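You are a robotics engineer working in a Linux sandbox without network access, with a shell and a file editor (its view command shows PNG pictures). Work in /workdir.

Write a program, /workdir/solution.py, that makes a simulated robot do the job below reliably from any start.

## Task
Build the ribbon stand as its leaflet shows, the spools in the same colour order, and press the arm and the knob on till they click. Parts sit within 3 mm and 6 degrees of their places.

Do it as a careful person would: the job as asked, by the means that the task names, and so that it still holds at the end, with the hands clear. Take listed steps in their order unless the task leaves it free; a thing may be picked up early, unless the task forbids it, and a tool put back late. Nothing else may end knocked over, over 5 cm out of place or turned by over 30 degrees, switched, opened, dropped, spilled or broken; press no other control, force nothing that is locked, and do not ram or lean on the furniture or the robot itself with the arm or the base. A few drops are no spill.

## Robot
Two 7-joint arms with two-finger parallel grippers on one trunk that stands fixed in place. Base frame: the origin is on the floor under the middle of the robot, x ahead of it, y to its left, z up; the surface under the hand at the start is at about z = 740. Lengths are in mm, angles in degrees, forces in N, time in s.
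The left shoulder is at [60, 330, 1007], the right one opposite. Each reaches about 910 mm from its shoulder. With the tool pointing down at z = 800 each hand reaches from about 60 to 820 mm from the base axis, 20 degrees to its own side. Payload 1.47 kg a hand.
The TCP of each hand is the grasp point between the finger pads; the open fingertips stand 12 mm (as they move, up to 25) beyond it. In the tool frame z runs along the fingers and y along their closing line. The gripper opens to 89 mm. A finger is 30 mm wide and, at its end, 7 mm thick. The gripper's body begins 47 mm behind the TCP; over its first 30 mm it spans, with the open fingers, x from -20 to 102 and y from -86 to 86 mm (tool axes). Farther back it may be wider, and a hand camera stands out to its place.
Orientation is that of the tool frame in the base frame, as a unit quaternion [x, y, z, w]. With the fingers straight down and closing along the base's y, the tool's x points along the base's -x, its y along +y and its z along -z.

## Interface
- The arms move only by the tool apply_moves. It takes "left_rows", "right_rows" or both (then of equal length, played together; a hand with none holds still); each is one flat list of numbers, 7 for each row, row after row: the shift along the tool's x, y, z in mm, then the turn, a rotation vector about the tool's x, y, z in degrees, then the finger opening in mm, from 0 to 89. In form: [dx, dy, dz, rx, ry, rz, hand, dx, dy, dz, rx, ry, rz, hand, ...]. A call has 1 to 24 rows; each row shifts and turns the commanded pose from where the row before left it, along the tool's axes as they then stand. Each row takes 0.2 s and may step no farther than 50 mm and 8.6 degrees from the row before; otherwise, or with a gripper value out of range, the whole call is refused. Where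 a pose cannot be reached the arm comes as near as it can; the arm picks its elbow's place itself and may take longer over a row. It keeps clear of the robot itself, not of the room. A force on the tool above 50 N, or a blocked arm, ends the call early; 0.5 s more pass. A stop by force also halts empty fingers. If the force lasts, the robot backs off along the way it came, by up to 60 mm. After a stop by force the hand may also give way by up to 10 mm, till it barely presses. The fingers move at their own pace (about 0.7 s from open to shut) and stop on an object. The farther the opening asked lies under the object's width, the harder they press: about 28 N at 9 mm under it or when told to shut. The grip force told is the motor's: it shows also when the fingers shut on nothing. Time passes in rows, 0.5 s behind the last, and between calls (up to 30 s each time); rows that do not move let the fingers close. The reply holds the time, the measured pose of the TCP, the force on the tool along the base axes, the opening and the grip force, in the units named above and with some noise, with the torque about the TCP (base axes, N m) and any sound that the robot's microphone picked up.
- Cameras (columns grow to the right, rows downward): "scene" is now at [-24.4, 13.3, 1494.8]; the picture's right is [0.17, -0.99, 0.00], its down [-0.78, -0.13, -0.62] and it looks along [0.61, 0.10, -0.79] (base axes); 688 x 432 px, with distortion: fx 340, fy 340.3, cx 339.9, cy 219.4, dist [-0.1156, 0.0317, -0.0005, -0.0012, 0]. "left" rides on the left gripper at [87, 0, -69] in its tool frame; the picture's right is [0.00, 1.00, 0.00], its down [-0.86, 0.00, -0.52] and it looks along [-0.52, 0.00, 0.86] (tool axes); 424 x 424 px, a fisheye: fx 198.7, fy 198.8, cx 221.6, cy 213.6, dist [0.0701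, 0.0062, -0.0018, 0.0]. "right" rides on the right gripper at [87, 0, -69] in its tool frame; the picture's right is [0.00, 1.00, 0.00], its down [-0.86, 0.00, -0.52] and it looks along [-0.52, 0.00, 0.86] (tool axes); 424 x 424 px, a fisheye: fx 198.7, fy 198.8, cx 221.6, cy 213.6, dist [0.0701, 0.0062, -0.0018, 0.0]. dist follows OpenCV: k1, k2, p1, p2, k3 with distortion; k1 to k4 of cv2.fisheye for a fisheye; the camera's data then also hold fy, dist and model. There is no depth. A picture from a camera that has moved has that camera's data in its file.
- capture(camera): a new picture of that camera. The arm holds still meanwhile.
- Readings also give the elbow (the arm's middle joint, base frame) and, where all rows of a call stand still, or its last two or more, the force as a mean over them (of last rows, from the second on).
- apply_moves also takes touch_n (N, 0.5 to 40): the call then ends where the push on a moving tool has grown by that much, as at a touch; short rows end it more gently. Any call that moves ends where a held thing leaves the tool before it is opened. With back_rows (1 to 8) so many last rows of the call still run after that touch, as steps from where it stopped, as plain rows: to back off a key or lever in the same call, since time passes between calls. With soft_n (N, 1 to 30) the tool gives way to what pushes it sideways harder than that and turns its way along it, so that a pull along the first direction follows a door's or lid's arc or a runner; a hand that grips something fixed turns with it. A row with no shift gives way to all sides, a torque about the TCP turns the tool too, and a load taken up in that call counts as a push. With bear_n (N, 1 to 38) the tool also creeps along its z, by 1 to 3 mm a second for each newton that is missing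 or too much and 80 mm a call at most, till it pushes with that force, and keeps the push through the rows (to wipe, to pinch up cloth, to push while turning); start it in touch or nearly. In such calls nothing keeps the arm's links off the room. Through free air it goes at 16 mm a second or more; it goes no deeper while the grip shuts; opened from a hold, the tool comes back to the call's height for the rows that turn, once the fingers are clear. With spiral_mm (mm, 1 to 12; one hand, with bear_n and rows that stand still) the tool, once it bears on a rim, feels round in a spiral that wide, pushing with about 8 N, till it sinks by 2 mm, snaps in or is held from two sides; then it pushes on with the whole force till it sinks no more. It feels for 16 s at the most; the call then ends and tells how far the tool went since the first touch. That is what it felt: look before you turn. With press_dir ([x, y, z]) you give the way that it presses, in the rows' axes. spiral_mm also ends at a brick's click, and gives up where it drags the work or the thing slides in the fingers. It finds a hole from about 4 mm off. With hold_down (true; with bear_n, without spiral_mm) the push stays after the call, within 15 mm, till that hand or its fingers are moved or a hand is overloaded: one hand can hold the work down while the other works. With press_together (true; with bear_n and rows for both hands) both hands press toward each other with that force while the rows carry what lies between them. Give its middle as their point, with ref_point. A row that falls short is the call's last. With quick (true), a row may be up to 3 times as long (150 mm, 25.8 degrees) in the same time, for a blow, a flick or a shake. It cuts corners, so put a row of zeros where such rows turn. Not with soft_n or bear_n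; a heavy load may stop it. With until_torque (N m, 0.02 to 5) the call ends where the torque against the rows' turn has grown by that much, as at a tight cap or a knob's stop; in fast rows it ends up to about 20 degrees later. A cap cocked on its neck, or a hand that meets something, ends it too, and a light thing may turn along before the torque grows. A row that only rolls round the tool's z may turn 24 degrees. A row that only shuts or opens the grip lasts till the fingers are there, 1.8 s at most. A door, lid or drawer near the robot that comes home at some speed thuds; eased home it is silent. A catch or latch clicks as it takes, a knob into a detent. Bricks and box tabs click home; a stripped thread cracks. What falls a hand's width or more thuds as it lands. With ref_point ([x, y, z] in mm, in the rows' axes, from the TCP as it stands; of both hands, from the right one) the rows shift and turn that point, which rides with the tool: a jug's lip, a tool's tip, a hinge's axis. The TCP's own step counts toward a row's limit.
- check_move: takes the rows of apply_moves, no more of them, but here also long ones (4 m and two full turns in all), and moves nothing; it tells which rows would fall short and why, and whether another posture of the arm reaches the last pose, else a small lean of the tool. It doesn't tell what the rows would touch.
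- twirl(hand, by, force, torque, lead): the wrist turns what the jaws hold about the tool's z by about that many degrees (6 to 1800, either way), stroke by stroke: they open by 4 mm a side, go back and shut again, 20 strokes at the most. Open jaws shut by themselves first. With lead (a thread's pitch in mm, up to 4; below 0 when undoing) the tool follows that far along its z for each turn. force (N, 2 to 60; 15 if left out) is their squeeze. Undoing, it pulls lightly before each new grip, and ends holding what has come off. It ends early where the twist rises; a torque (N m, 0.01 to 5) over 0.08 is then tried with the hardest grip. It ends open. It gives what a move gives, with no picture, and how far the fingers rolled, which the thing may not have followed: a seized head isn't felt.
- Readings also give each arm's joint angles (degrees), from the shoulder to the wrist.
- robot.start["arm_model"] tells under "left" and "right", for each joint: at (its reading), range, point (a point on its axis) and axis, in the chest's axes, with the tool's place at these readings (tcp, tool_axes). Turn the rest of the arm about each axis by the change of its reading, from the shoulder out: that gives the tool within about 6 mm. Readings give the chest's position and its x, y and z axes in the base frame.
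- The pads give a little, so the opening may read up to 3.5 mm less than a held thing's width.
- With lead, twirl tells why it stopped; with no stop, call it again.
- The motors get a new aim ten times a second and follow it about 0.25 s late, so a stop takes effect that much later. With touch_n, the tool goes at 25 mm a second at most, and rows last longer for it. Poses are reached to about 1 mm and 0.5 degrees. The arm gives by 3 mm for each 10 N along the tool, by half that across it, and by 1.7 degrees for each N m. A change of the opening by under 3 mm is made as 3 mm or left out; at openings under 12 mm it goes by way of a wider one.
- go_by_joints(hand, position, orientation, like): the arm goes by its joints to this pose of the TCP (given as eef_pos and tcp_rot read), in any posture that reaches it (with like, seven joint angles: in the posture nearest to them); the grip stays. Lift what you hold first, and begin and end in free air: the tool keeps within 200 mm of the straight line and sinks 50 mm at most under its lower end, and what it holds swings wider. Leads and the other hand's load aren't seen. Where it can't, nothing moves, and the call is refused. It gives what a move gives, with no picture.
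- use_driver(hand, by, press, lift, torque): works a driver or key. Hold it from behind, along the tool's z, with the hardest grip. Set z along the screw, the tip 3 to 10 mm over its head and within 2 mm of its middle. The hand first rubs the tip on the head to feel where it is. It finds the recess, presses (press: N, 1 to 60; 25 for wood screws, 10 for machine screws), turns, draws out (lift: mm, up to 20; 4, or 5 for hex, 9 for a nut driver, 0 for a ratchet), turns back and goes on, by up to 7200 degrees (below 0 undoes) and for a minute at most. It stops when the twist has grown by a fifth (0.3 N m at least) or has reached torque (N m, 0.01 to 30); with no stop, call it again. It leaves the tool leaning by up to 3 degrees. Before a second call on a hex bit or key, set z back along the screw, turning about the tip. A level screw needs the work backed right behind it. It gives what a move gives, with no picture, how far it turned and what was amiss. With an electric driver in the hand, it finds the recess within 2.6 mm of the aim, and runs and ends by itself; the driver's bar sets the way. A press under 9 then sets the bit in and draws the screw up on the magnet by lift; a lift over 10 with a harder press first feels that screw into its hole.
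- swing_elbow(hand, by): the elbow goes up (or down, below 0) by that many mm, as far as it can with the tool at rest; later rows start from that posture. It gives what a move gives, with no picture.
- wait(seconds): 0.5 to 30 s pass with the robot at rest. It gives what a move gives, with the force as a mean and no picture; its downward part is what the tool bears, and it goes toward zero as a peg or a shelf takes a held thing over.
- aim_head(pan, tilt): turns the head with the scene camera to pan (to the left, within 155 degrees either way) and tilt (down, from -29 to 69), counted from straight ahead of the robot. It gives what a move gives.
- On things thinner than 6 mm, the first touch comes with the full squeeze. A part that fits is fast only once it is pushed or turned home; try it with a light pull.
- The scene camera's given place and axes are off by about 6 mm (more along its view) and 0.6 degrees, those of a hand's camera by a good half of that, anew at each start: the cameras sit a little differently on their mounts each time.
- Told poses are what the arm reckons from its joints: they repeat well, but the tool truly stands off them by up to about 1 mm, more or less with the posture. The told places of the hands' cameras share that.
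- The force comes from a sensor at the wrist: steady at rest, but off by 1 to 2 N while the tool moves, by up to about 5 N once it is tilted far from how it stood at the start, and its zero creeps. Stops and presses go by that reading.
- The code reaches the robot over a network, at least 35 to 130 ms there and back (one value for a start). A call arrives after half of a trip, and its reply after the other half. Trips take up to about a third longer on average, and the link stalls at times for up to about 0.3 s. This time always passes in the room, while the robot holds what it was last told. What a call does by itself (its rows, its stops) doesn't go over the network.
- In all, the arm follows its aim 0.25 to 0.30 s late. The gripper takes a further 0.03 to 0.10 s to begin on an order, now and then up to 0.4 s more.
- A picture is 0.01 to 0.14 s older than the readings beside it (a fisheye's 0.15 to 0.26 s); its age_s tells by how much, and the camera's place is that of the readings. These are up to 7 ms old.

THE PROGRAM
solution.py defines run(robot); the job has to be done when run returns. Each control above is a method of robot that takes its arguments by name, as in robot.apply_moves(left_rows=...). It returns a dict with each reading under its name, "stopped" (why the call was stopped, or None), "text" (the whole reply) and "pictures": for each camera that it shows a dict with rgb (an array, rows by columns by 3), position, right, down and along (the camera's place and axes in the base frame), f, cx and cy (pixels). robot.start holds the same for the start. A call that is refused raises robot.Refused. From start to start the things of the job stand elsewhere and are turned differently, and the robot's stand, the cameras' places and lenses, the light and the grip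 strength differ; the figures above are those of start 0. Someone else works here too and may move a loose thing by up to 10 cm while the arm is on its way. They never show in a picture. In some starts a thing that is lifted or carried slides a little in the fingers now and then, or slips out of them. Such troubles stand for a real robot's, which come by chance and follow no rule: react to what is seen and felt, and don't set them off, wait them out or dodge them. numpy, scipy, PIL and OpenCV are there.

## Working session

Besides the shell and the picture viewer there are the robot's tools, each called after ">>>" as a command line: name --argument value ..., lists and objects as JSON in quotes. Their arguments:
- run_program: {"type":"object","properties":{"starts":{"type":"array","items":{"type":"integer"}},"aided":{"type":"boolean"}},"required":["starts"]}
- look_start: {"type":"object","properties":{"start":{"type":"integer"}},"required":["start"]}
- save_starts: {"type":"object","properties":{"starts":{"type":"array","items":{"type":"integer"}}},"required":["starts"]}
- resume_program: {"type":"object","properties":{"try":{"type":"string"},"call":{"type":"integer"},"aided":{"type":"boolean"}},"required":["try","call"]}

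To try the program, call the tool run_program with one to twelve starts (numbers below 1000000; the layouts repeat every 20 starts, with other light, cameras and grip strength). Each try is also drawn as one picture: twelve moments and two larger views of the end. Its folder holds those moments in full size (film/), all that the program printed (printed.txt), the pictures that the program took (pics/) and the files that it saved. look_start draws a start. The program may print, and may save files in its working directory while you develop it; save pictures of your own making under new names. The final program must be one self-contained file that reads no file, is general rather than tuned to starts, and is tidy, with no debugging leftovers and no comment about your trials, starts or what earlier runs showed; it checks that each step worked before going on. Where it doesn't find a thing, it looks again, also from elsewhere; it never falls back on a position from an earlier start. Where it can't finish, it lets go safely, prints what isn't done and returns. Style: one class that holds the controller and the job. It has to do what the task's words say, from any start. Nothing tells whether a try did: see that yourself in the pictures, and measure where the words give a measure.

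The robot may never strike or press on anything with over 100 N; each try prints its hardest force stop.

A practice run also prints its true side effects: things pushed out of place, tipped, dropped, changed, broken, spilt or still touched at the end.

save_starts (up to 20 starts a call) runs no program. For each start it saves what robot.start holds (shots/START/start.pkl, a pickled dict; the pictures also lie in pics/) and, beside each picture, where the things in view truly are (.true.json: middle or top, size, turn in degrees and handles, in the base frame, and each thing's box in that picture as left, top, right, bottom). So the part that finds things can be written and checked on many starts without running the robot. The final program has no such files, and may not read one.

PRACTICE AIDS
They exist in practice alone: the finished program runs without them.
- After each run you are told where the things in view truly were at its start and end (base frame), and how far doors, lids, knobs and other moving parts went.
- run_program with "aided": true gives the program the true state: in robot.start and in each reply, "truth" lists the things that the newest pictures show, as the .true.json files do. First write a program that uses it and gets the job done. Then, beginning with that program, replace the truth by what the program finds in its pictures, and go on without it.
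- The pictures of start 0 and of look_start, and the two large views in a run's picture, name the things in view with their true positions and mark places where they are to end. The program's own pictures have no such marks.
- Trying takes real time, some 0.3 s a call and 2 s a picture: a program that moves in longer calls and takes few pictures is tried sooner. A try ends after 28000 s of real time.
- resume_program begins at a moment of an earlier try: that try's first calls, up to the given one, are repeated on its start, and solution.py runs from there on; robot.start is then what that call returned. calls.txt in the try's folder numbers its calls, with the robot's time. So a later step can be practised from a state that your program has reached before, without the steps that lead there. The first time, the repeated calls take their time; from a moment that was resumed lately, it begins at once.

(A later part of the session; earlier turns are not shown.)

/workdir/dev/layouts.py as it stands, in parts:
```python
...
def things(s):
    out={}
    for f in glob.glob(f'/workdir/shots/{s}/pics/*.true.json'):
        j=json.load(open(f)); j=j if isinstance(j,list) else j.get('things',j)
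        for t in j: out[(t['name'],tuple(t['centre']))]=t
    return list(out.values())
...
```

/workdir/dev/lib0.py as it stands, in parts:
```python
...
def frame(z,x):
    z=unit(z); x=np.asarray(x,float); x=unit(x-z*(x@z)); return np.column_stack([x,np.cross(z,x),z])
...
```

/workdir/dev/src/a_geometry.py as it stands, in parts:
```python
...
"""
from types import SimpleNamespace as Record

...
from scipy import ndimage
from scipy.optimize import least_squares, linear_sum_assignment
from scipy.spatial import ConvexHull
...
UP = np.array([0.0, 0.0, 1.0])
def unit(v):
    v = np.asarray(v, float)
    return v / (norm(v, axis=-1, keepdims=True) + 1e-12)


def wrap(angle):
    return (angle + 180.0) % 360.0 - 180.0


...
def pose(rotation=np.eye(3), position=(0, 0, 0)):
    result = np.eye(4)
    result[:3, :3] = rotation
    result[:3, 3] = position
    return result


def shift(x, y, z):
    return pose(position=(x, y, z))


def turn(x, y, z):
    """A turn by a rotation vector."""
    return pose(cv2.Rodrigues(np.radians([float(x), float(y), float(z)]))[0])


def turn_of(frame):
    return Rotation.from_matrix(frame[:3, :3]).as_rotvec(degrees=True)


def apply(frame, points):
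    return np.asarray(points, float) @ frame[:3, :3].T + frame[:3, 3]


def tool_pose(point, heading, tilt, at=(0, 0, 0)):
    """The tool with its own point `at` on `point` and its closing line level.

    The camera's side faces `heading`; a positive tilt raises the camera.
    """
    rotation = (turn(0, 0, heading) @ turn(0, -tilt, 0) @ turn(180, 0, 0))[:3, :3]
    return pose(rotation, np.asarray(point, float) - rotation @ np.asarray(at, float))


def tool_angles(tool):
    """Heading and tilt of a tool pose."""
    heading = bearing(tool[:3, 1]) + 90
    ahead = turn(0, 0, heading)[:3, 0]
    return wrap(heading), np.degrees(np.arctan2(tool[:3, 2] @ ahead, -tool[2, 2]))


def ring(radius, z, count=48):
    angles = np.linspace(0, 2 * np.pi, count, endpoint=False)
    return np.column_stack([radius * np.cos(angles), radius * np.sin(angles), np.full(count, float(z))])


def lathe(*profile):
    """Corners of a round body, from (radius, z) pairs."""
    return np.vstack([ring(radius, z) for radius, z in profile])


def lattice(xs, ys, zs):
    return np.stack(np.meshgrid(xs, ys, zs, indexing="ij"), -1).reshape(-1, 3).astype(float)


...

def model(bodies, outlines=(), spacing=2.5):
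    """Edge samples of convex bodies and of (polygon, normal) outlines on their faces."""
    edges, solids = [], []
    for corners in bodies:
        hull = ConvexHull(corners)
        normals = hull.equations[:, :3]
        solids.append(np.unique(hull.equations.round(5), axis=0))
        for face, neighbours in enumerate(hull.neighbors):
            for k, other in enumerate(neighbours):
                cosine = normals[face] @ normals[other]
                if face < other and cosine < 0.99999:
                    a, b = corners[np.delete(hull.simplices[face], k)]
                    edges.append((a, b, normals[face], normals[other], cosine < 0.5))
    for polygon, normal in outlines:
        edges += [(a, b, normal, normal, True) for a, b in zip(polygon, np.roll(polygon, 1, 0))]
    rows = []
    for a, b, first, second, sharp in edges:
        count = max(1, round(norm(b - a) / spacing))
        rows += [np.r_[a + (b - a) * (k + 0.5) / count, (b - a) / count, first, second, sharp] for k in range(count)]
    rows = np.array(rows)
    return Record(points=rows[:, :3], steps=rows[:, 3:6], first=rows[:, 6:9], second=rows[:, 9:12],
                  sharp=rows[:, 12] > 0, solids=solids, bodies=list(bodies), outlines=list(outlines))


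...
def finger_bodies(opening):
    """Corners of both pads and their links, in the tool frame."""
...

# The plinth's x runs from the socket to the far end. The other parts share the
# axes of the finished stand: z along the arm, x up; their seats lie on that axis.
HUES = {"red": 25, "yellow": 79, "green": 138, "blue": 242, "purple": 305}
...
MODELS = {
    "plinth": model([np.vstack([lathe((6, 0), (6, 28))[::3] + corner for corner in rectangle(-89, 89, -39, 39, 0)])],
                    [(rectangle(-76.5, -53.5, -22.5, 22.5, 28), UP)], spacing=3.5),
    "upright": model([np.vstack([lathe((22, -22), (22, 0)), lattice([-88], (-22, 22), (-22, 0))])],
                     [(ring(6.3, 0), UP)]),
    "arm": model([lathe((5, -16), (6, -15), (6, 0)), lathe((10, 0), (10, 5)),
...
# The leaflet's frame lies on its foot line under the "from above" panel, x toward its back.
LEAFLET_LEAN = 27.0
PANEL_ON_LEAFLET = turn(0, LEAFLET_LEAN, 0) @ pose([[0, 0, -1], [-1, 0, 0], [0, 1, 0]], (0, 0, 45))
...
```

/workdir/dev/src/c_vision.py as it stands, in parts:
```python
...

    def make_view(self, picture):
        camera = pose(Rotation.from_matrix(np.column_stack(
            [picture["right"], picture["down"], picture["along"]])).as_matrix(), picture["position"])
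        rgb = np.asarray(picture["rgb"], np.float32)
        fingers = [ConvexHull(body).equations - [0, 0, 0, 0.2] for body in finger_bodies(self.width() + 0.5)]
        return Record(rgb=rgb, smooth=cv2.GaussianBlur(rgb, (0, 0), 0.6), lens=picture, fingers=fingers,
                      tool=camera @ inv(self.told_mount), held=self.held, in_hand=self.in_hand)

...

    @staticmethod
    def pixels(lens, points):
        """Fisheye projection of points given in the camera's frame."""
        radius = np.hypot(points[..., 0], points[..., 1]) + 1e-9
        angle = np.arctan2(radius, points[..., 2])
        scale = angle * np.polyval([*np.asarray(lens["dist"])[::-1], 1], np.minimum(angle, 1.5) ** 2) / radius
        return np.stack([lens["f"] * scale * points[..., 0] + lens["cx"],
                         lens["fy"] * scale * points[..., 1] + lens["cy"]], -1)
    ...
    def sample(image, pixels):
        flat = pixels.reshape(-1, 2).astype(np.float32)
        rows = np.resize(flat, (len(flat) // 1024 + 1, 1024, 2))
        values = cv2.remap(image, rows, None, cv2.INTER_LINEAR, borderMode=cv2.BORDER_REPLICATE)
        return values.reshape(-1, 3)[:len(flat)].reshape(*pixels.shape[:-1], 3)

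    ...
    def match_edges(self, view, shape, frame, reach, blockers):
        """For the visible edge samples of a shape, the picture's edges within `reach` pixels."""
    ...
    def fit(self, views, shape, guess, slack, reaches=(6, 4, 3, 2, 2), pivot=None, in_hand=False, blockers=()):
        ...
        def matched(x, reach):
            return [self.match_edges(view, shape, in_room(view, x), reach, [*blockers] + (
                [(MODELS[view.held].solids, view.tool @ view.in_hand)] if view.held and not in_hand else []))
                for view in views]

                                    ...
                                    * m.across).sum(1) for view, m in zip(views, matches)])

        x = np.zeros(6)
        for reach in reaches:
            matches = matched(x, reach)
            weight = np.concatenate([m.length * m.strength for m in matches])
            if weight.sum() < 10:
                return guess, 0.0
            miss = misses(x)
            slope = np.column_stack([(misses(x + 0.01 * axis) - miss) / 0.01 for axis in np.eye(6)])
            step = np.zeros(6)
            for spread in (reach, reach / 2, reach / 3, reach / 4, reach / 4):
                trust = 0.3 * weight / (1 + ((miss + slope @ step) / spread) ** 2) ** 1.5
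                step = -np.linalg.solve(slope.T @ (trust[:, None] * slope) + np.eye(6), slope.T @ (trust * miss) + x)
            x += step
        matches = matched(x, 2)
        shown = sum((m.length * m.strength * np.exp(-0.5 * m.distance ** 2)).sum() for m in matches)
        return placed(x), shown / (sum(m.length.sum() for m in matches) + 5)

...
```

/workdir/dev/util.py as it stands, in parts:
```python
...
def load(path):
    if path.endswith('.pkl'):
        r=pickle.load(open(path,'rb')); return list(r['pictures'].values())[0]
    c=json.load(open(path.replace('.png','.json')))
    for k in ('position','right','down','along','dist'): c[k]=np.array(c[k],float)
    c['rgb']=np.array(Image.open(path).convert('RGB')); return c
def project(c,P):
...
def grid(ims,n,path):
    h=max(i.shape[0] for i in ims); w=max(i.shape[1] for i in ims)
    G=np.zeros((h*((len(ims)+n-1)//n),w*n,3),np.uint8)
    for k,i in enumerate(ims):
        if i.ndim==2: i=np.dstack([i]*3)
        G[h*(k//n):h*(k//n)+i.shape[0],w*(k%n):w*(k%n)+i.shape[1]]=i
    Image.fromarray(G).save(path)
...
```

```bash
cd /workdir && cat > dev/src/b_motion.py <<'E'

# The map of heights: its corner, cell size and cell count, and the gaps that it tells apart.
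MAP_CORNER, MAP_CELL, MAP_SIZE = np.array([60.0, -630.0]), 3.0, (320, 480)
GAPS = (3, 6, 12, 18, 30)
CLUTTER_HEIGHT, CHAIR_HEIGHT = 66.0, 185.0
PARKED = tool_pose((380, -400, 1050), 100, 0)
LOOKOUTS = [tool_pose(point, 0, 25) for point in ((440, 370, 1030), (440, 170, 1030), (420, 0, 1030))]


class RibbonStand:
    """The controller and the job. A step that goes wrong raises RuntimeError."""

    def __init__(self, robot):
        self.robot = robot
        self.state = robot.start
        self.opening = {"left": 89.0, "right": 89.0}
        self.shoulder = {hand: np.add(robot.start["chest position"], robot.start["arm_model"][hand]["point"][0])
                         for hand in self.opening}
        self.told_mount = inv(self.tool()) @ self.camera_pose(robot.start["pictures"]["left"])
        self.mount = self.told_mount
        self.table = 740.0
        self.cells = lattice(*(MAP_CORNER[k] + MAP_CELL * np.arange(MAP_SIZE[k]) for k in (0, 1)), [self.table])
        self.surroundings = np.full(MAP_SIZE, CHAIR_HEIGHT, np.float32)
        self.bare = np.zeros(MAP_SIZE, bool)
        self.leaflet = None
        self.parts = {}
        self.order = []
        self.done = []
        self.held = None
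        self.in_hand = None
        self.held_width = 0.0
        self.braced = False
        self.clicked = False

    # ------------------------------------------------------------------ moving

    def tool(self, hand="left"):
        return pose(Rotation.from_quat(self.state[f"{hand}_tcp_rot"]).as_matrix(), self.state[f"{hand}_eef_pos"])

    def width(self):
        return self.state["left_width"]

    def force(self, hand="left"):
        return np.array(self.state.get(f"{hand}_mean force", self.state[f"{hand}_ft_force"]))

    def rows(self, hand, poses):
        steps = inv(poses[:-1]) @ poses[1:]
        return [float(value) for step in steps for value in (*step[:3, 3], *turn_of(step), self.opening[hand])]

    def take_in(self, reply):
        self.state = reply
        self.clicked |= "snap" in str(reply.get("heard"))
        if self.held and self.width() < 0.7 * self.held_width:
            name, self.held = self.held, None
            del self.parts[name]
            raise RuntimeError(f"the {name} slipped out of the fingers")

    def play(self, paths, **options):
        """Moves the hands through their lists of poses; tells whether they got to the end."""
        for first in range(0, max(map(len, paths.values())) - 1, 24):
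            rows = {f"{hand}_rows": self.rows(hand, np.array(path[first:first + 25])) for hand, path in paths.items()}
            self.take_in(self.robot.apply_moves(**rows, **options))
            if self.state["stopped"]:
                return False
        return True

    def pause(self):
        self.take_in(self.robot.wait(seconds=0.5))

    def grip(self, opening, hand="left"):
        if opening != self.opening[hand]:
            self.opening[hand] = opening
            self.play({hand: [self.tool(hand)] * 2})

    def slide(self, goal, hand="left", step=20.0, **options):
        """Moves a hand in a straight line; tells whether nothing stopped it."""
        start = self.tool(hand)
        way, spin = goal[:3, 3] - start[:3, 3], turn_of(inv(start) @ goal)
        count = int(max(norm(way) / step, norm(spin) / 6)) + 1
        path = [shift(*(way * t)) @ start @ turn(*(spin * t)) for t in np.linspace(0, 1, count + 1)]
        return self.play({hand: path}, **options)

    def advance(self, way, hand="left", **options):
        return self.slide(shift(*way) @ self.tool(hand), hand, **options)

    def settle(self, goal, hand="left"):
        """Brings a hand that is near a pose exactly onto it."""
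        for _ in range(5):
            miss = inv(self.tool(hand)) @ goal
            if norm(miss[:3, 3]) < 0.35 and norm(turn_of(miss)) < 0.25:
                break
            self.slide(goal, hand, step=12.0)

    def travel(self, goal, hand="left", ignore=()):
        """Moves a hand to a pose by the best way that keeps clear of all known things."""
        for path in self.routes(goal, hand, ignore)[:8]:
            if self.reachable(path, hand):
                if not self.play({hand: path}):
                    raise RuntimeError(f"the {hand} hand met something on its way")
                miss = inv(self.tool(hand)) @ goal
                if norm(miss[:3, 3]) < 12 and norm(turn_of(miss)) < 5:
                    return
                break
        raise RuntimeError(f"the {hand} hand found no way to {goal[:3, 3].round()}")

    def reachable(self, path, hand):
        picks = np.unique(np.linspace(0, len(path) - 1, 25).round().astype(int))
        reply = self.robot.check_move(**{f"{hand}_rows": self.rows(hand, np.array(path)[picks])})
        return not any("would fall short" in key for key in reply)

    def go_home(self):
        """Lifts the left hand and brings its arm into an easy posture above the table."""
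        self.advance(UP * max(0.0, self.table + 200 - self.tool()[2, 3]), touch_n=12.0)
        try:
            self.travel(LOOKOUTS[0])
        except RuntimeError:
            home = tool_pose((430, 330, 1130), 0, 0)
            self.advance((home[:3, 3] - self.tool()[:3, 3]) * [0.3, 0.3, 1])
            self.take_in(self.robot.go_by_joints(
                hand="left", position=home[:3, 3].tolist(), like=[0, -20, 0, 110, 0, 90, 0],
                orientation=Rotation.from_matrix(home[:3, :3]).as_quat().tolist()))

    # ------------------------------------------------------------------ planning

    @staticmethod
    def cell_of(points):
        index = ((np.asarray(points)[..., :2] - MAP_CORNER) / MAP_CELL + 0.5).astype(np.int32)
        return np.clip(index[..., 0], 0, MAP_SIZE[0] - 1), np.clip(index[..., 1], 0, MAP_SIZE[1] - 1)

    @staticmethod
    def widen(image, radius):
        size = 2 * round(radius / MAP_CELL) + 1
        return cv2.dilate(image.astype(np.float32), cv2.getStructuringElement(cv2.MORPH_ELLIPSE, (size, size)))

    def footprint(self, points):
        corners = cv2.convexHull(np.column_stack(self.cell_of(points)[::-1]))
        return cv2.fillConvexPoly(np.zeros(MAP_SIZE, np.uint8), corners, 1) > 0

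    def obstacles(self, hand="left", ignore=()):
        """Maps of the heights over the table that a hand must clear, widened by each of the gaps."""
        heights = self.surroundings.copy()
        bodies = [apply(frame, body) for name, frame in self.parts.items() if name not in (*ignore, self.held)
                  for body in MODELS[name].bodies]
        if hand == "left" and self.braced:
            bodies += [apply(self.tool("right"), body) for body in hand_bodies(self.opening["right"])]
        for body in bodies:
            heights = np.maximum(heights, self.footprint(body) * (body[:, 2].max() - self.table))
        heights[heights <= 0] = -99
        return np.stack([self.widen(heights, gap) for gap in (0, *GAPS)], -1)

    def strain(self, hand, tools):
        """How awkward tool poses are for an arm with its elbow up, and where its wrist then is."""
        def angle(a, b, about):
            return np.abs(np.degrees(np.arctan2((np.cross(a, b) * about).sum(1), (a * b).sum(1))))

        x, z = tools[:, :3, 0], tools[:, :3, 2]
        flange = tools[:, :3, 3] - 247 * z - self.shoulder[hand]
        offset = unit(flange * [1, 1, 0])
        for _ in range(8):
            wrist = flange - 76 * offset
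            span, out = norm(wrist, axis=1), unit(wrist * [1, 1, 0])
            fold = np.arccos(np.clip((span ** 2 + 351 ** 2 - 298 ** 2) / (2 * span * 351), -1, 1))
            pitch = (np.arcsin(wrist[:, 2] / span) - fold - np.radians(12.75))[:, None]
            forearm = out * np.cos(pitch) + UP * np.sin(pitch)
            hinge = unit(np.cross(forearm, z))
            offset = unit(offset + np.cross(z, hinge))
        loads = np.maximum(0, [(span - 560) / 80, (250 - norm(wrist[:, :2], axis=1)) / 100,
                               (angle(np.cross(UP, out), hinge, forearm) - 70) / 65,
                               (45 - angle(forearm, z, hinge)) / 27, (angle(x, offset, z) - 115) / 55])
        return (loads ** 2).sum(0) + 100 * (loads > 1).any(0), wrist + self.shoulder[hand]

    def hand_points(self, opening, name=None, in_hand=None):
        """Points all over the hand and what it holds, in the tool frame."""
        points = hand_skin(round(opening))
        return points if name is None else np.vstack([points, apply(in_hand, MODELS[name].skin)])

    def gap(self, points, maps):
        """For each set of points, its least distance from the obstacles; below 0 where it hits one."""
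        height = points[..., 2] - self.table
        over = height[..., None] - maps[self.cell_of(points)]
        return np.where(height.min(-1) < 0.5, -1, np.maximum(over, (-1, 0.5, *GAPS[:-1])).min((-1, -2)).clip(max=30))

    def rate(self, tools, points, maps, hand="left"):
        """The strain of tool poses and the gaps that they leave."""
        tools = np.asarray(tools)
        strain, wrists = self.strain(hand, tools)
        placed = points @ tools[:, :3, :3].transpose(0, 2, 1) + tools[:, None, :3, 3]
        return strain, np.minimum(self.gap(placed, maps), self.gap(wrists[:, None] + WRIST, maps))

    def cost(self, tools, points, maps, hand="left"):
        """Below 100 for tool poses that can be taken; the lower, the easier and roomier."""
        strain, gap = self.rate(tools, points, maps, hand)
        return strain + np.where(gap > 0, 8 / (np.abs(gap) + 1), 100)

    def routes(self, goal, hand, ignore):
        """Clear ways from the hand's pose to a goal, the best first."""
        start = self.tool(hand)
        carried = (self.held, self.in_hand) if hand == "left" else ()
        points, maps = self.hand_points(self.state[f"{hand}_width"], *carried), self.obstacles(hand, ignore)
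        first, last = (np.r_[tool[:3, 3], tool_angles(tool)] for tool in (start, goal))
        spin = wrap(last[3] - first[3])
        found = []
        for rise in (None, 0, 40, 90, 150, 220):
            for winding, pull, lean in product((spin, spin - np.copysign(360, spin)), (0, 0.4, 0.8), (1, 0)):
                if rise is None and (pull or not lean):
                    continue
                stops = np.array([first, first, last, last])
                stops[2:, 3] = first[3] + winding
                if rise is not None:
                    stops[1:3, 2] = max(first[2], last[2]) + rise
                    stops[1:3, :2] += pull * (self.shoulder[hand][:2] * [1, 0.7] + [400, 0] - stops[1:3, :2])
                    stops[1:3, 4] *= lean
                pace = np.cumsum([0, *norm(np.diff(stops, axis=0) / [30, 30, 30, 6.5, 6.5], axis=1)])
                marks = np.linspace(0, pace[-1], int(pace[-1]) + 2)
                states = np.column_stack([np.interp(marks, pace, column) for column in stops.T])
                path = np.array([start, *(tool_pose(s[:3], s[3], s[4]) for s in states), goal])
                strain, gap = self.rate(path, points, maps, hand)
                wanted = np.minimum(18, np.minimum(gap[0] + 4 * marks, gap[-1] + 4 * marks[::-1]))
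                leaving = np.cumprod(strain >= 100).sum()
                if (gap[2:-1] > 0).all() and (strain[min(leaving, 12):] < 100).all() and self.unwound(path, hand):
                    found.append((pace[-1] / 25 + strain[leaving:].max(initial=0)
                                  + np.maximum(wanted - gap[1:-1], 0).max() / 3, path))
                    if rise is None and (gap[1:-1] >= wanted).all() and strain.max() < strain[[0, -1]].max() + 0.2:
                        if pace[-1] < 8:
                            return [path]
        return [path for _, path in sorted(found, key=lambda entry: entry[0])]

    def unwound(self, path, hand):
        """Whether a path keeps the hand's roll away from the last joint's stops."""
        out = path[:, :3, 3] - self.shoulder[hand]
        roll = np.degrees(np.unwrap(np.arctan2(path[:, 1, 1], path[:, 0, 1]) - np.arctan2(out[:, 1], out[:, 0]))) + 90
        joint = self.state[f"{hand}_joint angles"][6] * (1 if hand == "left" else -1)
        roll += 360 * round((joint - roll[0]) / 360)
        return abs(roll[-1]) < 180
E
python3 - <<'E'
import re
p='/workdir/dev/src/a_geometry.py'; s=open(p).read()
s=s.replace('from types import SimpleNamespace as Record','from functools import lru_cache\nfrom itertools import product\nfrom types import SimpleNamespace as Record')
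s=s.replace('''    rotation = (turn(0, 0, heading) @ turn(0, -tilt, 0) @ turn(180, 0, 0))[:3, :3]
''','''    (a, c), (b, s) = np.cos(np.radians([heading, tilt])), np.sin(np.radians([heading, tilt]))
    rotation = np.array([[a * c, b, a * s], [b * c, -a, b * s], [s, 0, -c]])
''')
s=s.replace('''def model(bodies, outlines=(), spacing=2.5):''','''def skin(bodies, spacing):
    """Points about a spacing apart over the faces of convex bodies, corners first."""
    weights = lattice(range(13), range(13), [0]) / 12
    weights[:, 2] = 1 - weights.sum(1)
    faces = [(weights[weights[:, 2] >= 0] @ body[ConvexHull(body).simplices]).reshape(-1, 3) for body in bodies]
    points = np.vstack([*bodies, *faces])
    return points[np.unique((points / spacing).round(), axis=0, return_index=True)[1]]


def model(bodies, outlines=(), spacing=2.5):''')
s=s.replace('''sharp=rows[:, 12] > 0, solids=solids, bodies=list(bodies), outlines=list(outlines))''','''sharp=rows[:, 12] > 0, solids=solids, bodies=bodies, outlines=outlines, skin=skin(bodies, 18))''')
s=s.replace('''# The plinth's x runs''','''def hand_bodies(opening):
    """Corners of the fingers, the gripper's body, the camera and the last link, in the tool frame."""
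    return [*finger_bodies(opening),
            np.vstack([lattice((-20, 20), (-54, 54), [-47]), lattice((-38, 38), (-50, 50), (-115, -150))]),
            np.vstack([lattice((68, 104), (-22, 22), (-58, -100)), lattice((38, 80), (-22, 22), [-150])]),
            lathe((46, -150), (46, -285))[::6]]


@lru_cache(None)
def hand_skin(opening):
    bodies = hand_bodies(opening)
    return np.vstack([skin(bodies[:2], 14), skin(bodies[2:4], 22), skin(bodies[4:], 32)])


WRIST = 72 * unit(lattice((-1, 0, 1), (-1, 0, 1), (-1, 0)))

# The plinth's x runs''')
open(p,'w').write(s)
p='/workdir/dev/src/c_vision.py'; s=open(p).read()
s=s.replace('''    def make_view(self, picture):
        camera = pose(Rotation.from_matrix(np.column_stack(
            [picture["right"], picture["down"], picture["along"]])).as_matrix(), picture["position"])
''','''    @staticmethod
    def camera_pose(picture):
        axes = np.column_stack([picture["right"], picture["down"], picture["along"]])
        return pose(Rotation.from_matrix(axes).as_matrix(), picture["position"])

    def make_view(self, picture):
''').replace("tool=camera @ inv(self.told_mount)","tool=self.camera_pose(picture) @ inv(self.told_mount)")
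open(p,'w').write(s)
E
cat > dev/off.py <<'E'
import sys,glob,pickle,time,os; sys.path.insert(0,'/workdir/dev'); os.chdir('/workdir')
import util
src=''.join(open(f).read() for f in sorted(glob.glob('dev/src/*.py')))
open('/tmp/core.py','w').write(src)
exec(compile(src,'/tmp/core.py','exec'))
def P(f): return pickle.load(open(f,'rb'))
def mk(s): return RibbonStand(Record(start=P(f'shots/{s}/start.pkl')))
def vw(v,f):
    r=P(f)
    if 'state' in r: v.state=r['state']
    x=v.make_view(r['pictures']['left']); x.truth=r.get('truth'); return x
def overlay(v,view,items,k=3,crop=None):
    im=cv2.resize(view.rgb.astype(np.uint8),None,fx=k,fy=k,interpolation=cv2.INTER_CUBIC); allp=[]
    for shape,T in items:
        m=v.match_edges(view,shape,T,2,[])
        for p,d,s in zip(v.project(view,apply(T,m.points)),m.distance,m.strength):
            q=((p+.5)*k-.5).round().astype(int); allp.append(q)
            cv2.circle(im,tuple(q),0,(0,255,0) if abs(d)<.8 and s>.4 else (255,0,0),-1)
    if crop and allp:
        c=np.clip(np.mean(allp,0).astype(int)-crop//2,0,424*k-crop); im=im[c[1]:c[1]+crop,c[0]:c[0]+crop]
    return im
E
cat > dev/t3.py <<'E'
exec(open('/workdir/dev/off.py').read())
print(len(hand_skin(76)),{n:len(m.skin) for n,m in MODELS.items()})
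v=mk(1)
ims=[]
for f in sorted(glob.glob('runs/003_start1/l*.pkl')+glob.glob('runs/004_start1/*.pkl')):
    r=P(f); c=list(r['pictures'].values())[0]; im=cv2.resize(c['rgb'],(280,280),interpolation=cv2.INTER_AREA); cv2.putText(im,f[7]+f[15:-4]+list(r['pictures'])[0][0],(3,16),0,.5,(255,255,0)); ims.append(im)
util.grid(ims,5,'v/a.png')
print([t for t in r['truth'] if 'leaflet' in t['name']])
E
python3 dev/t3.py
```

```text
Traceback (most recent call last):
  File "/workdir/dev/t3.py", line 1, in <module>
    exec(open('/workdir/dev/off.py').read())
    ~~~~^^^^^^^^^^^^^^^^^^^^^^^^^^^^^^^^^^^^
  File "<string>", line 5, in <module>
  File "/tmp/core.py", line 210, in <module>
    PANEL = model([], [(rectangle(-67, 67, -32, 32, 0), UP), (rectangle(STRIPES[0], STRIPES[-1], -20, 20, 0), UP)])
  File "/tmp/core.py", line 129, in model
    sharp=rows[:, 12] > 0, solids=solids, bodies=bodies, outlines=outlines, skin=skin(bodies, 18))
                                                                                 ~~~~^^^^^^^^^^^^
  File "/tmp/core.py", line 104, in skin
    points = np.vstack([*bodies, *faces])
ValueError: need at least one array to concatenate
```

View /workdir/v/a.png

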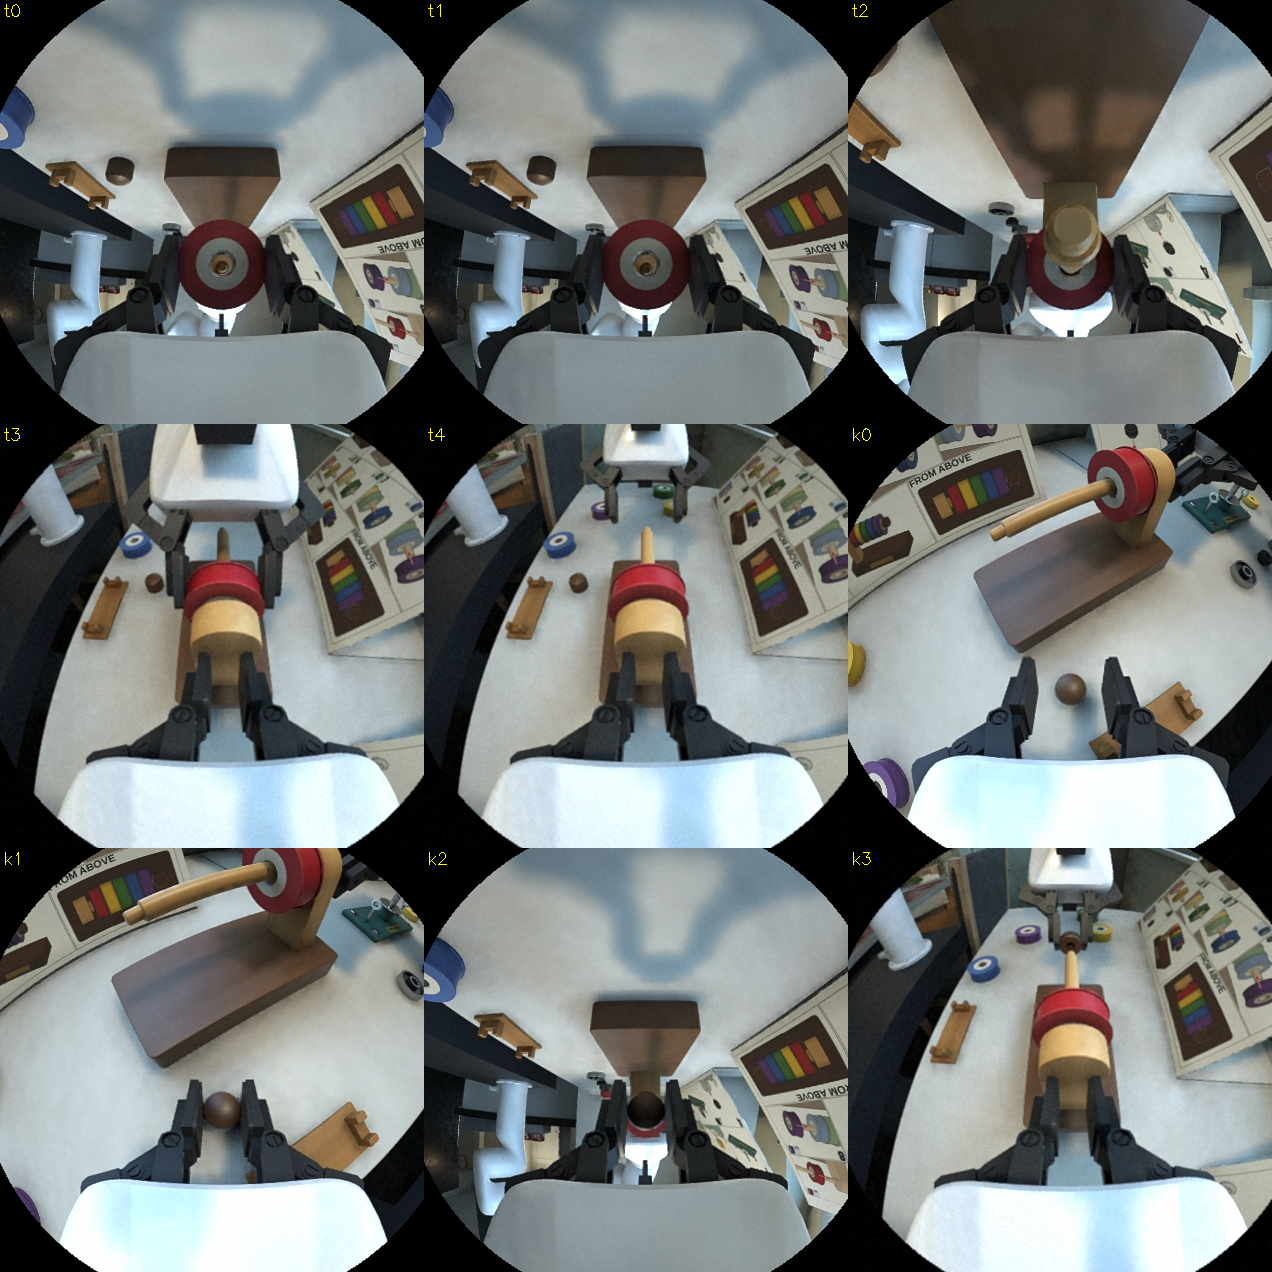

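```bash
cd /workdir && sed -i 's/points = np.vstack(\[\*bodies, \*faces\])/points = np.vstack([np.empty((0, 3)), *bodies, *faces])/' dev/src/a_geometry.py && cat > dev/src/d_finding.py <<'E'

    # ------------------------------------------------------------------ finding things

    def leaflet_height(self, points):
        """How high the leaflets stand over the table at these places; below 0 beside them."""
        if self.leaflet is None:
            return np.full(len(points), -1.0)
        x, y, _ = apply(inv(self.leaflet), points).T
        x = x + np.clip(-0.1 * (y + 60), 0, 30)
        return np.where(y < LEAFLET_LEFT, np.minimum(x / np.tan(np.radians(LEAFLET_LEAN)), LEAFLET_TOP), -1.0)

    def calibrate(self, views, names):
        """Refines the camera's place on the hand from parts seen in several attitudes."""
        starts = [shift(0, 0, -self.table) @ self.parts[name] for name in names]
        slack = np.r_[4, 4, 4, 0.4, 0.4, 0.4, 0.7, np.full(3 * len(names), 10.0)]
        table = self.table

        def adopt(x):
            x = x * slack
            self.mount = self.told_mount @ shift(*x[:3]) @ turn(*x[3:6])
            self.table = table + x[6]
            for name, start, (dx, dy, spin) in zip(names, starts, x[7:].reshape(-1, 3)):
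                self.parts[name] = shift(dx, dy, self.table) @ start @ turn(0, 0, spin * (name not in HUES))

        def misses(x):
            adopt(x)
            return np.concatenate([x * 0.3] + [
                ((self.project(view, apply(self.parts[name], m.points)) - m.targets) * m.across).sum(1)
                * m.strength * np.sqrt(m.length / 3) for view, name, m in matches])

        matches = []
        for view, name in product(views, names):
            frame, support = self.fit([view], MODELS[name], self.parts[name], [6, 6, 5, 0.3, 0.3, 2], (9, 6, 4, 3, 2))
            if support > 0.6:
                matches.append((view, name, self.match_edges(view, MODELS[name], frame, 2, [])))
        adopt(least_squares(misses, np.zeros(len(slack)), loss="soft_l1", f_scale=0.4, diff_step=1e-4, max_nfev=20).x)
E
sed -i 's/^LEAFLET_LEAN = 27.0/LEAFLET_LEAN, LEAFLET_LEFT, LEAFLET_TOP = 27.0, 333.0, 268.0/' dev/src/a_geometry.py
cat > dev/t3.py <<'E'
exec(open('/workdir/dev/off.py').read())
print(len(hand_skin(76)),{n:len(m.skin) for n,m in MODELS.items()})
def truthparts(views):
    T={}
    for x in views:
        for t in x.truth: T[t['name'],tuple(t['centre'])]=t
    parts={}; cols=list(HUES)
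    for (n,c),t in T.items():
        F=shift(c[0],c[1],740)@turn(0,0,t['yaw'])
        if 'spool' in n: parts[cols.pop()]=F
        elif 'plinth' in n: parts['plinth']=F
        elif 'upright' in n: parts['upright']=F@turn(0,0,180)@shift(33,0,22)
        elif 'stand knob' in n: parts['knob']=F
        elif 'rest' in n: parts['rest']=F
        elif 'stand leaflet' in n: parts['leaflet']=F@turn(0,0,90)
    return parts
if __name__=='__main__':
  ims=[]
  for s in (0,7,15,17):
    v=mk(s); views=[vw(v,f'runs/013_start{s}/v{k}.pkl') for k in range(5)]
    tp=truthparts(views); v.parts=dict(tp); t=time.time()
    v.calibrate(views,[*HUES,'upright','plinth'])
    d=inv(v.told_mount)@v.mount; print(s,d[:3,3].round(2),turn_of(d).round(2),v.table,time.time()-t)
    print([(v.parts[n]-tp[n])[:2,3].round(1).tolist() for n in [*HUES,'upright','plinth']])
    L=tp['leaflet']@shift(-96,-119,0)@turn(0,27,0)
    for x in views[3:]:
        u,w=np.meshgrid(np.arange(-110,110,1/3),np.arange(100,-15,-1/3))
        im=v.sample(x.rgb,v.project(x,apply(L,np.stack([0*u,-u,w],-1)))).astype(np.uint8).copy()
        for a in range(-100,101,20): cv2.line(im,((a+110)*3,0),((a+110)*3,8 if a else 20),(255,0,0))
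        for a in range(0,101,20): cv2.line(im,(0,(100-a)*3),(8,(100-a)*3),(255,0,0))
        if s in(7,15): ims.append(im)
  util.grid(ims,2,'v/a.png')
E
python3 dev/t3.py
```

```text
235 {'plinth': 138, 'upright': 42, 'arm': 13, 'knob': 18, 'rest': 33, 'red': 26, 'yellow': 26, 'green': 26, 'blue': 26, 'purple': 26}
0 [-1.37  0.61 10.96] [-0.05  0.25  0.39] 730.2217400461113 1.290334701538086
[[0.5, 0.1], [0.5, 0.8], [0.2, 0.5], [0.7, 0.8], [-0.2, 0.6], [0.3, 0.3], [0.5, 0.1]]
7 [ 0.8  -0.63  3.47] [-0.03 -0.31  0.03] 735.1000261122771 1.2052979469299316
[[-1.1, 1.1], [-0.9, 0.7], [-0.8, 0.8], [0.4, 1.6], [-0.1, 0.6], [-0.4, 1.3], [0.4, 0.7]]
15 [0.32 2.37 4.62] [0.03 0.15 0.28] 733.4306161232959 1.2326581478118896
[[0.8, -1.6], [0.5, -1.9], [0.5, -1.4], [0.9, -1.9], [1.0, -1.6], [1.1, -2.0], [0.6, -2.1]]
17 [ 2.97  1.15 -0.46] [-0.14 -0.05 -0.2 ] 737.9805339943218 1.0620746612548828
[[0.8, 0.4], [0.6, 0.7], [0.8, 0.7], [0.7, 0.8], [0.3, 0.9], [0.7, 0.5], [0.8, 0.9]]
```

```bash
cd /workdir
python3 - <<'E'
p='/workdir/dev/src/a_geometry.py'; s=open(p).read()
s=s.replace('''def ring(radius''','''def improve(misses, x, weight, spreads):
    """One robust least-squares step for unknowns that are expected within 1 of zero."""
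    miss = misses(x)
    slope = np.column_stack([(misses(x + 0.01 * axis) - miss) / 0.01 for axis in np.eye(len(x))])
    step = np.zeros(len(x))
    for spread in spreads:
        trust = weight / (1 + ((miss + slope @ step) / spread) ** 2) ** 1.5
        step = -np.linalg.solve(slope.T @ (trust[:, None] * slope) + np.eye(len(x)), slope.T @ (trust * miss) + x)
    return x + step


def ring(radius''').replace("from scipy.optimize import least_squares, linear_sum_assignment","from scipy.optimize import linear_sum_assignment")
open(p,'w').write(s)
p='/workdir/dev/src/c_vision.py'; s=open(p).read()
a=s.index("            miss = misses(x)\n"); b=s.index("        matches = matched(x, 2)")
s=s[:a]+"            x = improve(misses, x, 0.3 * weight, reach / np.array([1, 2, 3, 4, 4]))\n"+s[b:]
open(p,'w').write(s)
p='/workdir/dev/src/d_finding.py'; s=open(p).read()
s=s.replace('''            return np.concatenate([x * 0.3] + [
                ((self.project(view, apply(self.parts[name], m.points)) - m.targets) * m.across).sum(1)
                * m.strength * np.sqrt(m.length / 3) for view, name, m in matches])
''','''            return np.concatenate([((self.project(view, apply(self.parts[name], m.points)) - m.targets)
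                                    * m.across).sum(1) for view, name, m in matches])
''')
a=s.index("        adopt(least_squares")
s=s[:a]+'''        x = np.zeros(len(slack))
        for _ in range(3):
            x = improve(misses, x, 0.05 * np.concatenate([m.length * m.strength for *_, m in matches]), (8, 2, 1, 0.6))
        adopt(x)
'''
s=s.replace("0.4, 0.7, np.full","0.4, 0.2, np.full")
open(p,'w').write(s)
E
python3 dev/t3.py
```

```text
235 {'plinth': 138, 'upright': 42, 'arm': 13, 'knob': 18, 'rest': 33, 'red': 26, 'yellow': 26, 'green': 26, 'blue': 26, 'purple': 26}
0 [-1.41  2.78  1.42] [-0.07  0.21  0.36] 739.9989224316724 0.6312406063079834
[[-0.8, 0.5], [-0.7, 1.2], [-1.1, 0.8], [-0.6, 1.2], [-1.5, 1.0], [-1.0, 0.8], [-0.6, 0.7]]
7 [ 0.46  0.29 -1.23] [-0.07 -0.29  0.03] 739.9936102726281 0.6334481239318848
[[-1.8, 1.1], [-1.5, 0.8], [-1.5, 0.9], [-0.2, 1.8], [-0.8, 0.8], [-1.1, 1.5], [-0.3, 1.0]]
15 [ 0.21  3.11 -1.65] [-0.08  0.14  0.26] 739.9921346279859 0.6436443328857422
[[-0.1, -1.4], [-0.3, -1.7], [-0.4, -1.2], [-0.0, -1.8], [0.1, -1.5], [0.3, -1.8], [-0.2, -1.7]]
17 [ 2.61  1.73 -2.34] [-0.13 -0.02 -0.19] 739.9925592542788 0.6040194034576416
[[0.5, 0.5], [0.2, 0.8], [0.5, 0.8], [0.5, 0.9], [0.0, 1.0], [0.3, 0.6], [0.5, 1.0]]
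```

View /workdir/v/a.png

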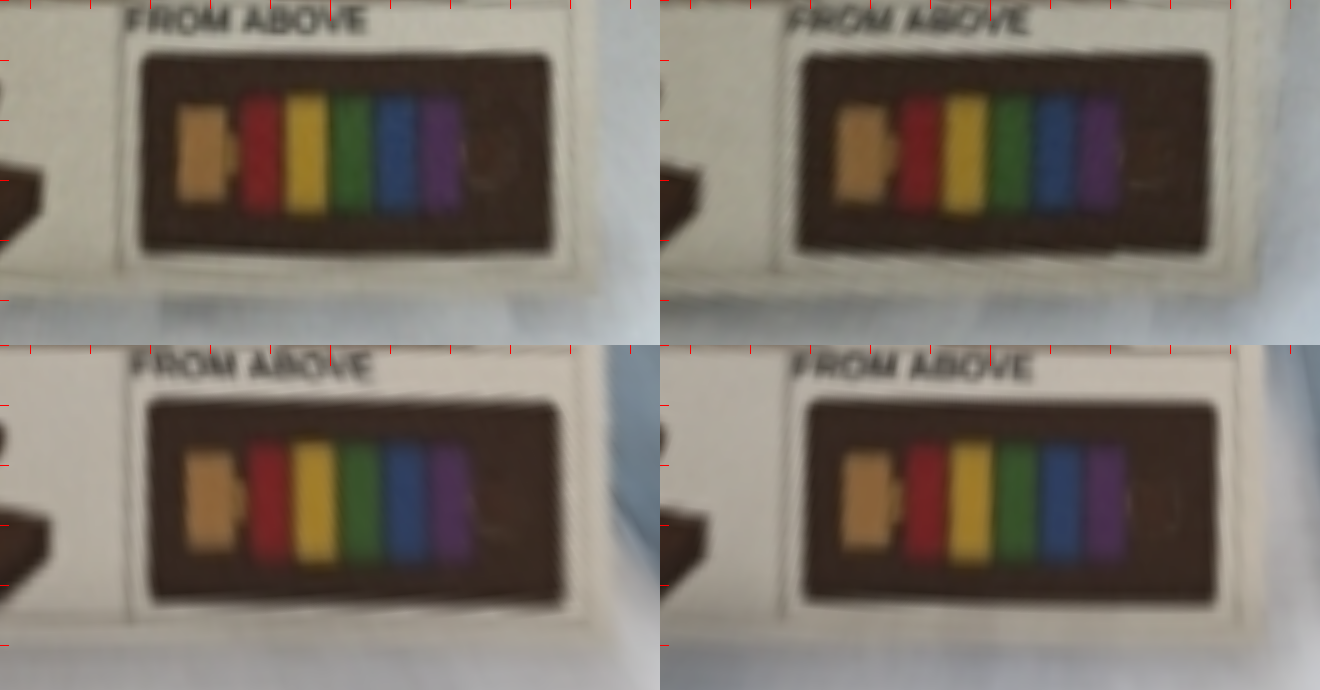

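```bash
cd /workdir && cut -c1-210 runs/012_start1/printed.txt | head -24; echo; cut -c1-210 runs/010_start1/printed.txt | head -16; echo; grep -v '^ ' runs/011_start1/printed.txt | cut -c1-170 | tail -14
```

```text
11.2 0.5 2.3 [-54.6, 837.1] [0.2, 0.7, -0.5] 1.1 None
13.4 0.2 3.3 [-54.5, 837.1] [0.7, 2.2, 1.2] 1.2 None
17.7 0.8 2.8 [-54.7, 837.1] [0.7, 0.3, -0.1] 1.1 None
19.2 0.5 3.3 [-54.7, 837.1] [0.7, 2.8, 0.8] 1.1 None
21.1 0.1 3.7 [-55.8, 837.0] [-0.4, 5.8, 1.5] -1.1 None
22.6 -0.6 3.2 [-57.2, 837.0] [-0.8, 8.0, 1.6] -3.7 None
24.7 -0.8 3.5 [-58.2, 837.2] [-1.0, 10.0, 1.6] -4.8 snap
    ribbon stand upright [486.0, -18.0, 803.0] -92.0 91 [748.0, 859.0]
    ribbon stand arm [483.0, 45.0, 835.0] -161.0 92 [822.0, 847.0]
    ribbon stand knob [479.0, 115.0, 833.0] -177.0 92 [819.0, 846.0]
grip left at [476.  133.5 840.7] err [-0.7  0.3 -0.4] 0.5 FL [0.3, 0.0, -0.4] FR [-0.9, -1.1, 0.2] w 40.0 t 359.0 []
    ribbon stand plinth [482.0, 49.0, 754.0] 93.0 0 [740.0, 768.0]
    ribbon stand upright [485.0, -16.0, 803.0] -87.0 92 [748.0, 859.0]
    ribbon stand arm [482.0, 48.0, 834.0] -156.0 92 [821.0, 847.0]
    ribbon stand knob [478.0, 117.0, 832.0] -177.0 92 [818.0, 845.0]

2.3 0.5 1.0 [-53.6, 837.3] [0.5, -0.1, -0.1] 0.9 
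5.4 -0.3 0.8 [-53.6, 837.3] [0.6, 0.2, -0.4] 1.0 
7.8 0.2 0.2 [-54.7, 837.4] [0.7, 1.8, -1.1] -0.5 
11.7 0.2 0.3 [-53.4, 837.3] [0.6, 0.6, -1.2] 0.7 
14.1 0.6 0.1 [-53.8, 837.3] [0.4, 0.3, -1.2] 0.6 
17.8 -0.7 0.4 [-53.8, 837.4] [0.2, 0.5, -1.2] 0.5 
20.5 -0.4 0.3 [-53.9, 837.3] [-0.2, 0.9, -1.0] 0.2 
21.9 -0.2 0.4 [-54.6, 836.8] [0.3, 2.6, -0.6] -1.6 
23.6 -0.7 0.3 [-56.1, 836.6] [0.2, 4.6, 0.2] -3.2 
25.2 -1.2 0.1 [-57.5, 836.8] [-1.2, 8.5, 1.8] -4.8 
26.0 -1.3 0.3 [-58.6, 836.5] [0.0, 9.7, 0.7] -6.4 
28.1 -1.7 0.1 [-60.4, 836.8] [-1.4, 12.7, 1.6] -9.0 
29.9 -1.7 0.6 [-61.0, 837.0] [-1.4, 14.7, 2.6] -10.2 {'heard': 'snap'}
31.6 -2.1 0.7 [-62.5, 836.8] [-2.0, 17.4, 3.7] -11.9 
32.9 -2.6 0.8 [-63.6, 837.0] [-3.2, 19.5, 4.7] -13.5 
34.4 -2.8 1.1 [-64.9, 837.0] [-3.3, 21.4, 5.1] -15.2 

-2 0 from -1.8 -0.0 to -1.6 0.3 depth 11.7 -53.6 [-0.1, 0.1, 0.0] [-0.9, 1.2, -0.8] True None
0 -2 from -0.1 -2.2 to -0.4 -1.0 depth 11.2 -53.6 [0.5, 0.8, 0.5] [-1.0, 1.1, -0.8] True None
depth 113.17897328924404 None
grip left at [481.7  32.5 843. ] err [-0.2 -0.8  0.2] 0.4 FL [0.3, 0.3, -0.1] FR [-0.9, 1.2, -0.9] w 70.0 t 287.7 []
grip left at [373.4 122.7 769.3] err [-0.8  0.2 -0.4] 0.3 FL [0.2, 0.2, 0.2] FR [-0.8, 1.2, -0.8] w 25.9 t 299.4 []
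0 0 from -0.0 -0.8 to -0.1 0.2 depth 3.1 -53.8 [0.0, 1.0, 0.4] [-0.7, 1.1, -0.7] True None
1 0 from 0.6 -0.1 to -0.2 0.8 depth 3.6 -54.2 [0.0, 3.4, 1.1] [-0.8, 0.2, -0.9] False None
-1 0 from -1.4 -0.2 to -1.3 1.1 depth 3.8 -53.8 [0.3, 0.3, -0.4] [-0.8, 1.2, -0.7] True None
0 1 from 0.1 0.9 to -0.4 0.9 depth 4.6 -53.8 [0.5, 0.2, -0.2] [-0.8, 1.1, -0.8] False None
0 -1 from -0.4 -1.3 to 0.1 -0.3 depth 4.5 -53.8 [0.3, 0.7, -0.5] [-0.8, 1.1, -0.8] False None
2 0 from 1.9 -0.2 to 1.3 0.6 depth 2.0 -54.4 [0.3, 0.7, 0.0] [-0.8, 0.8, -0.8] True None
0 2 from 0.3 1.4 to 0.5 1.6 depth 4.5 -54.5 [0.5, 0.2, 0.1] [-0.8, 1.1, -0.8] False None
-2 0 from -1.8 0.4 to -2.1 1.1 depth 3.7 -54.5 [0.0, 3.0, 1.7] [-0.9, 0.9, -1.0] False None
0 -2 from -0.3 -2.6 to -0.7 -2.2 depth 2.3 -54.6 [-0.3, 1.1, -0.1] [-0.9, 0.7, -1.1] True None
```

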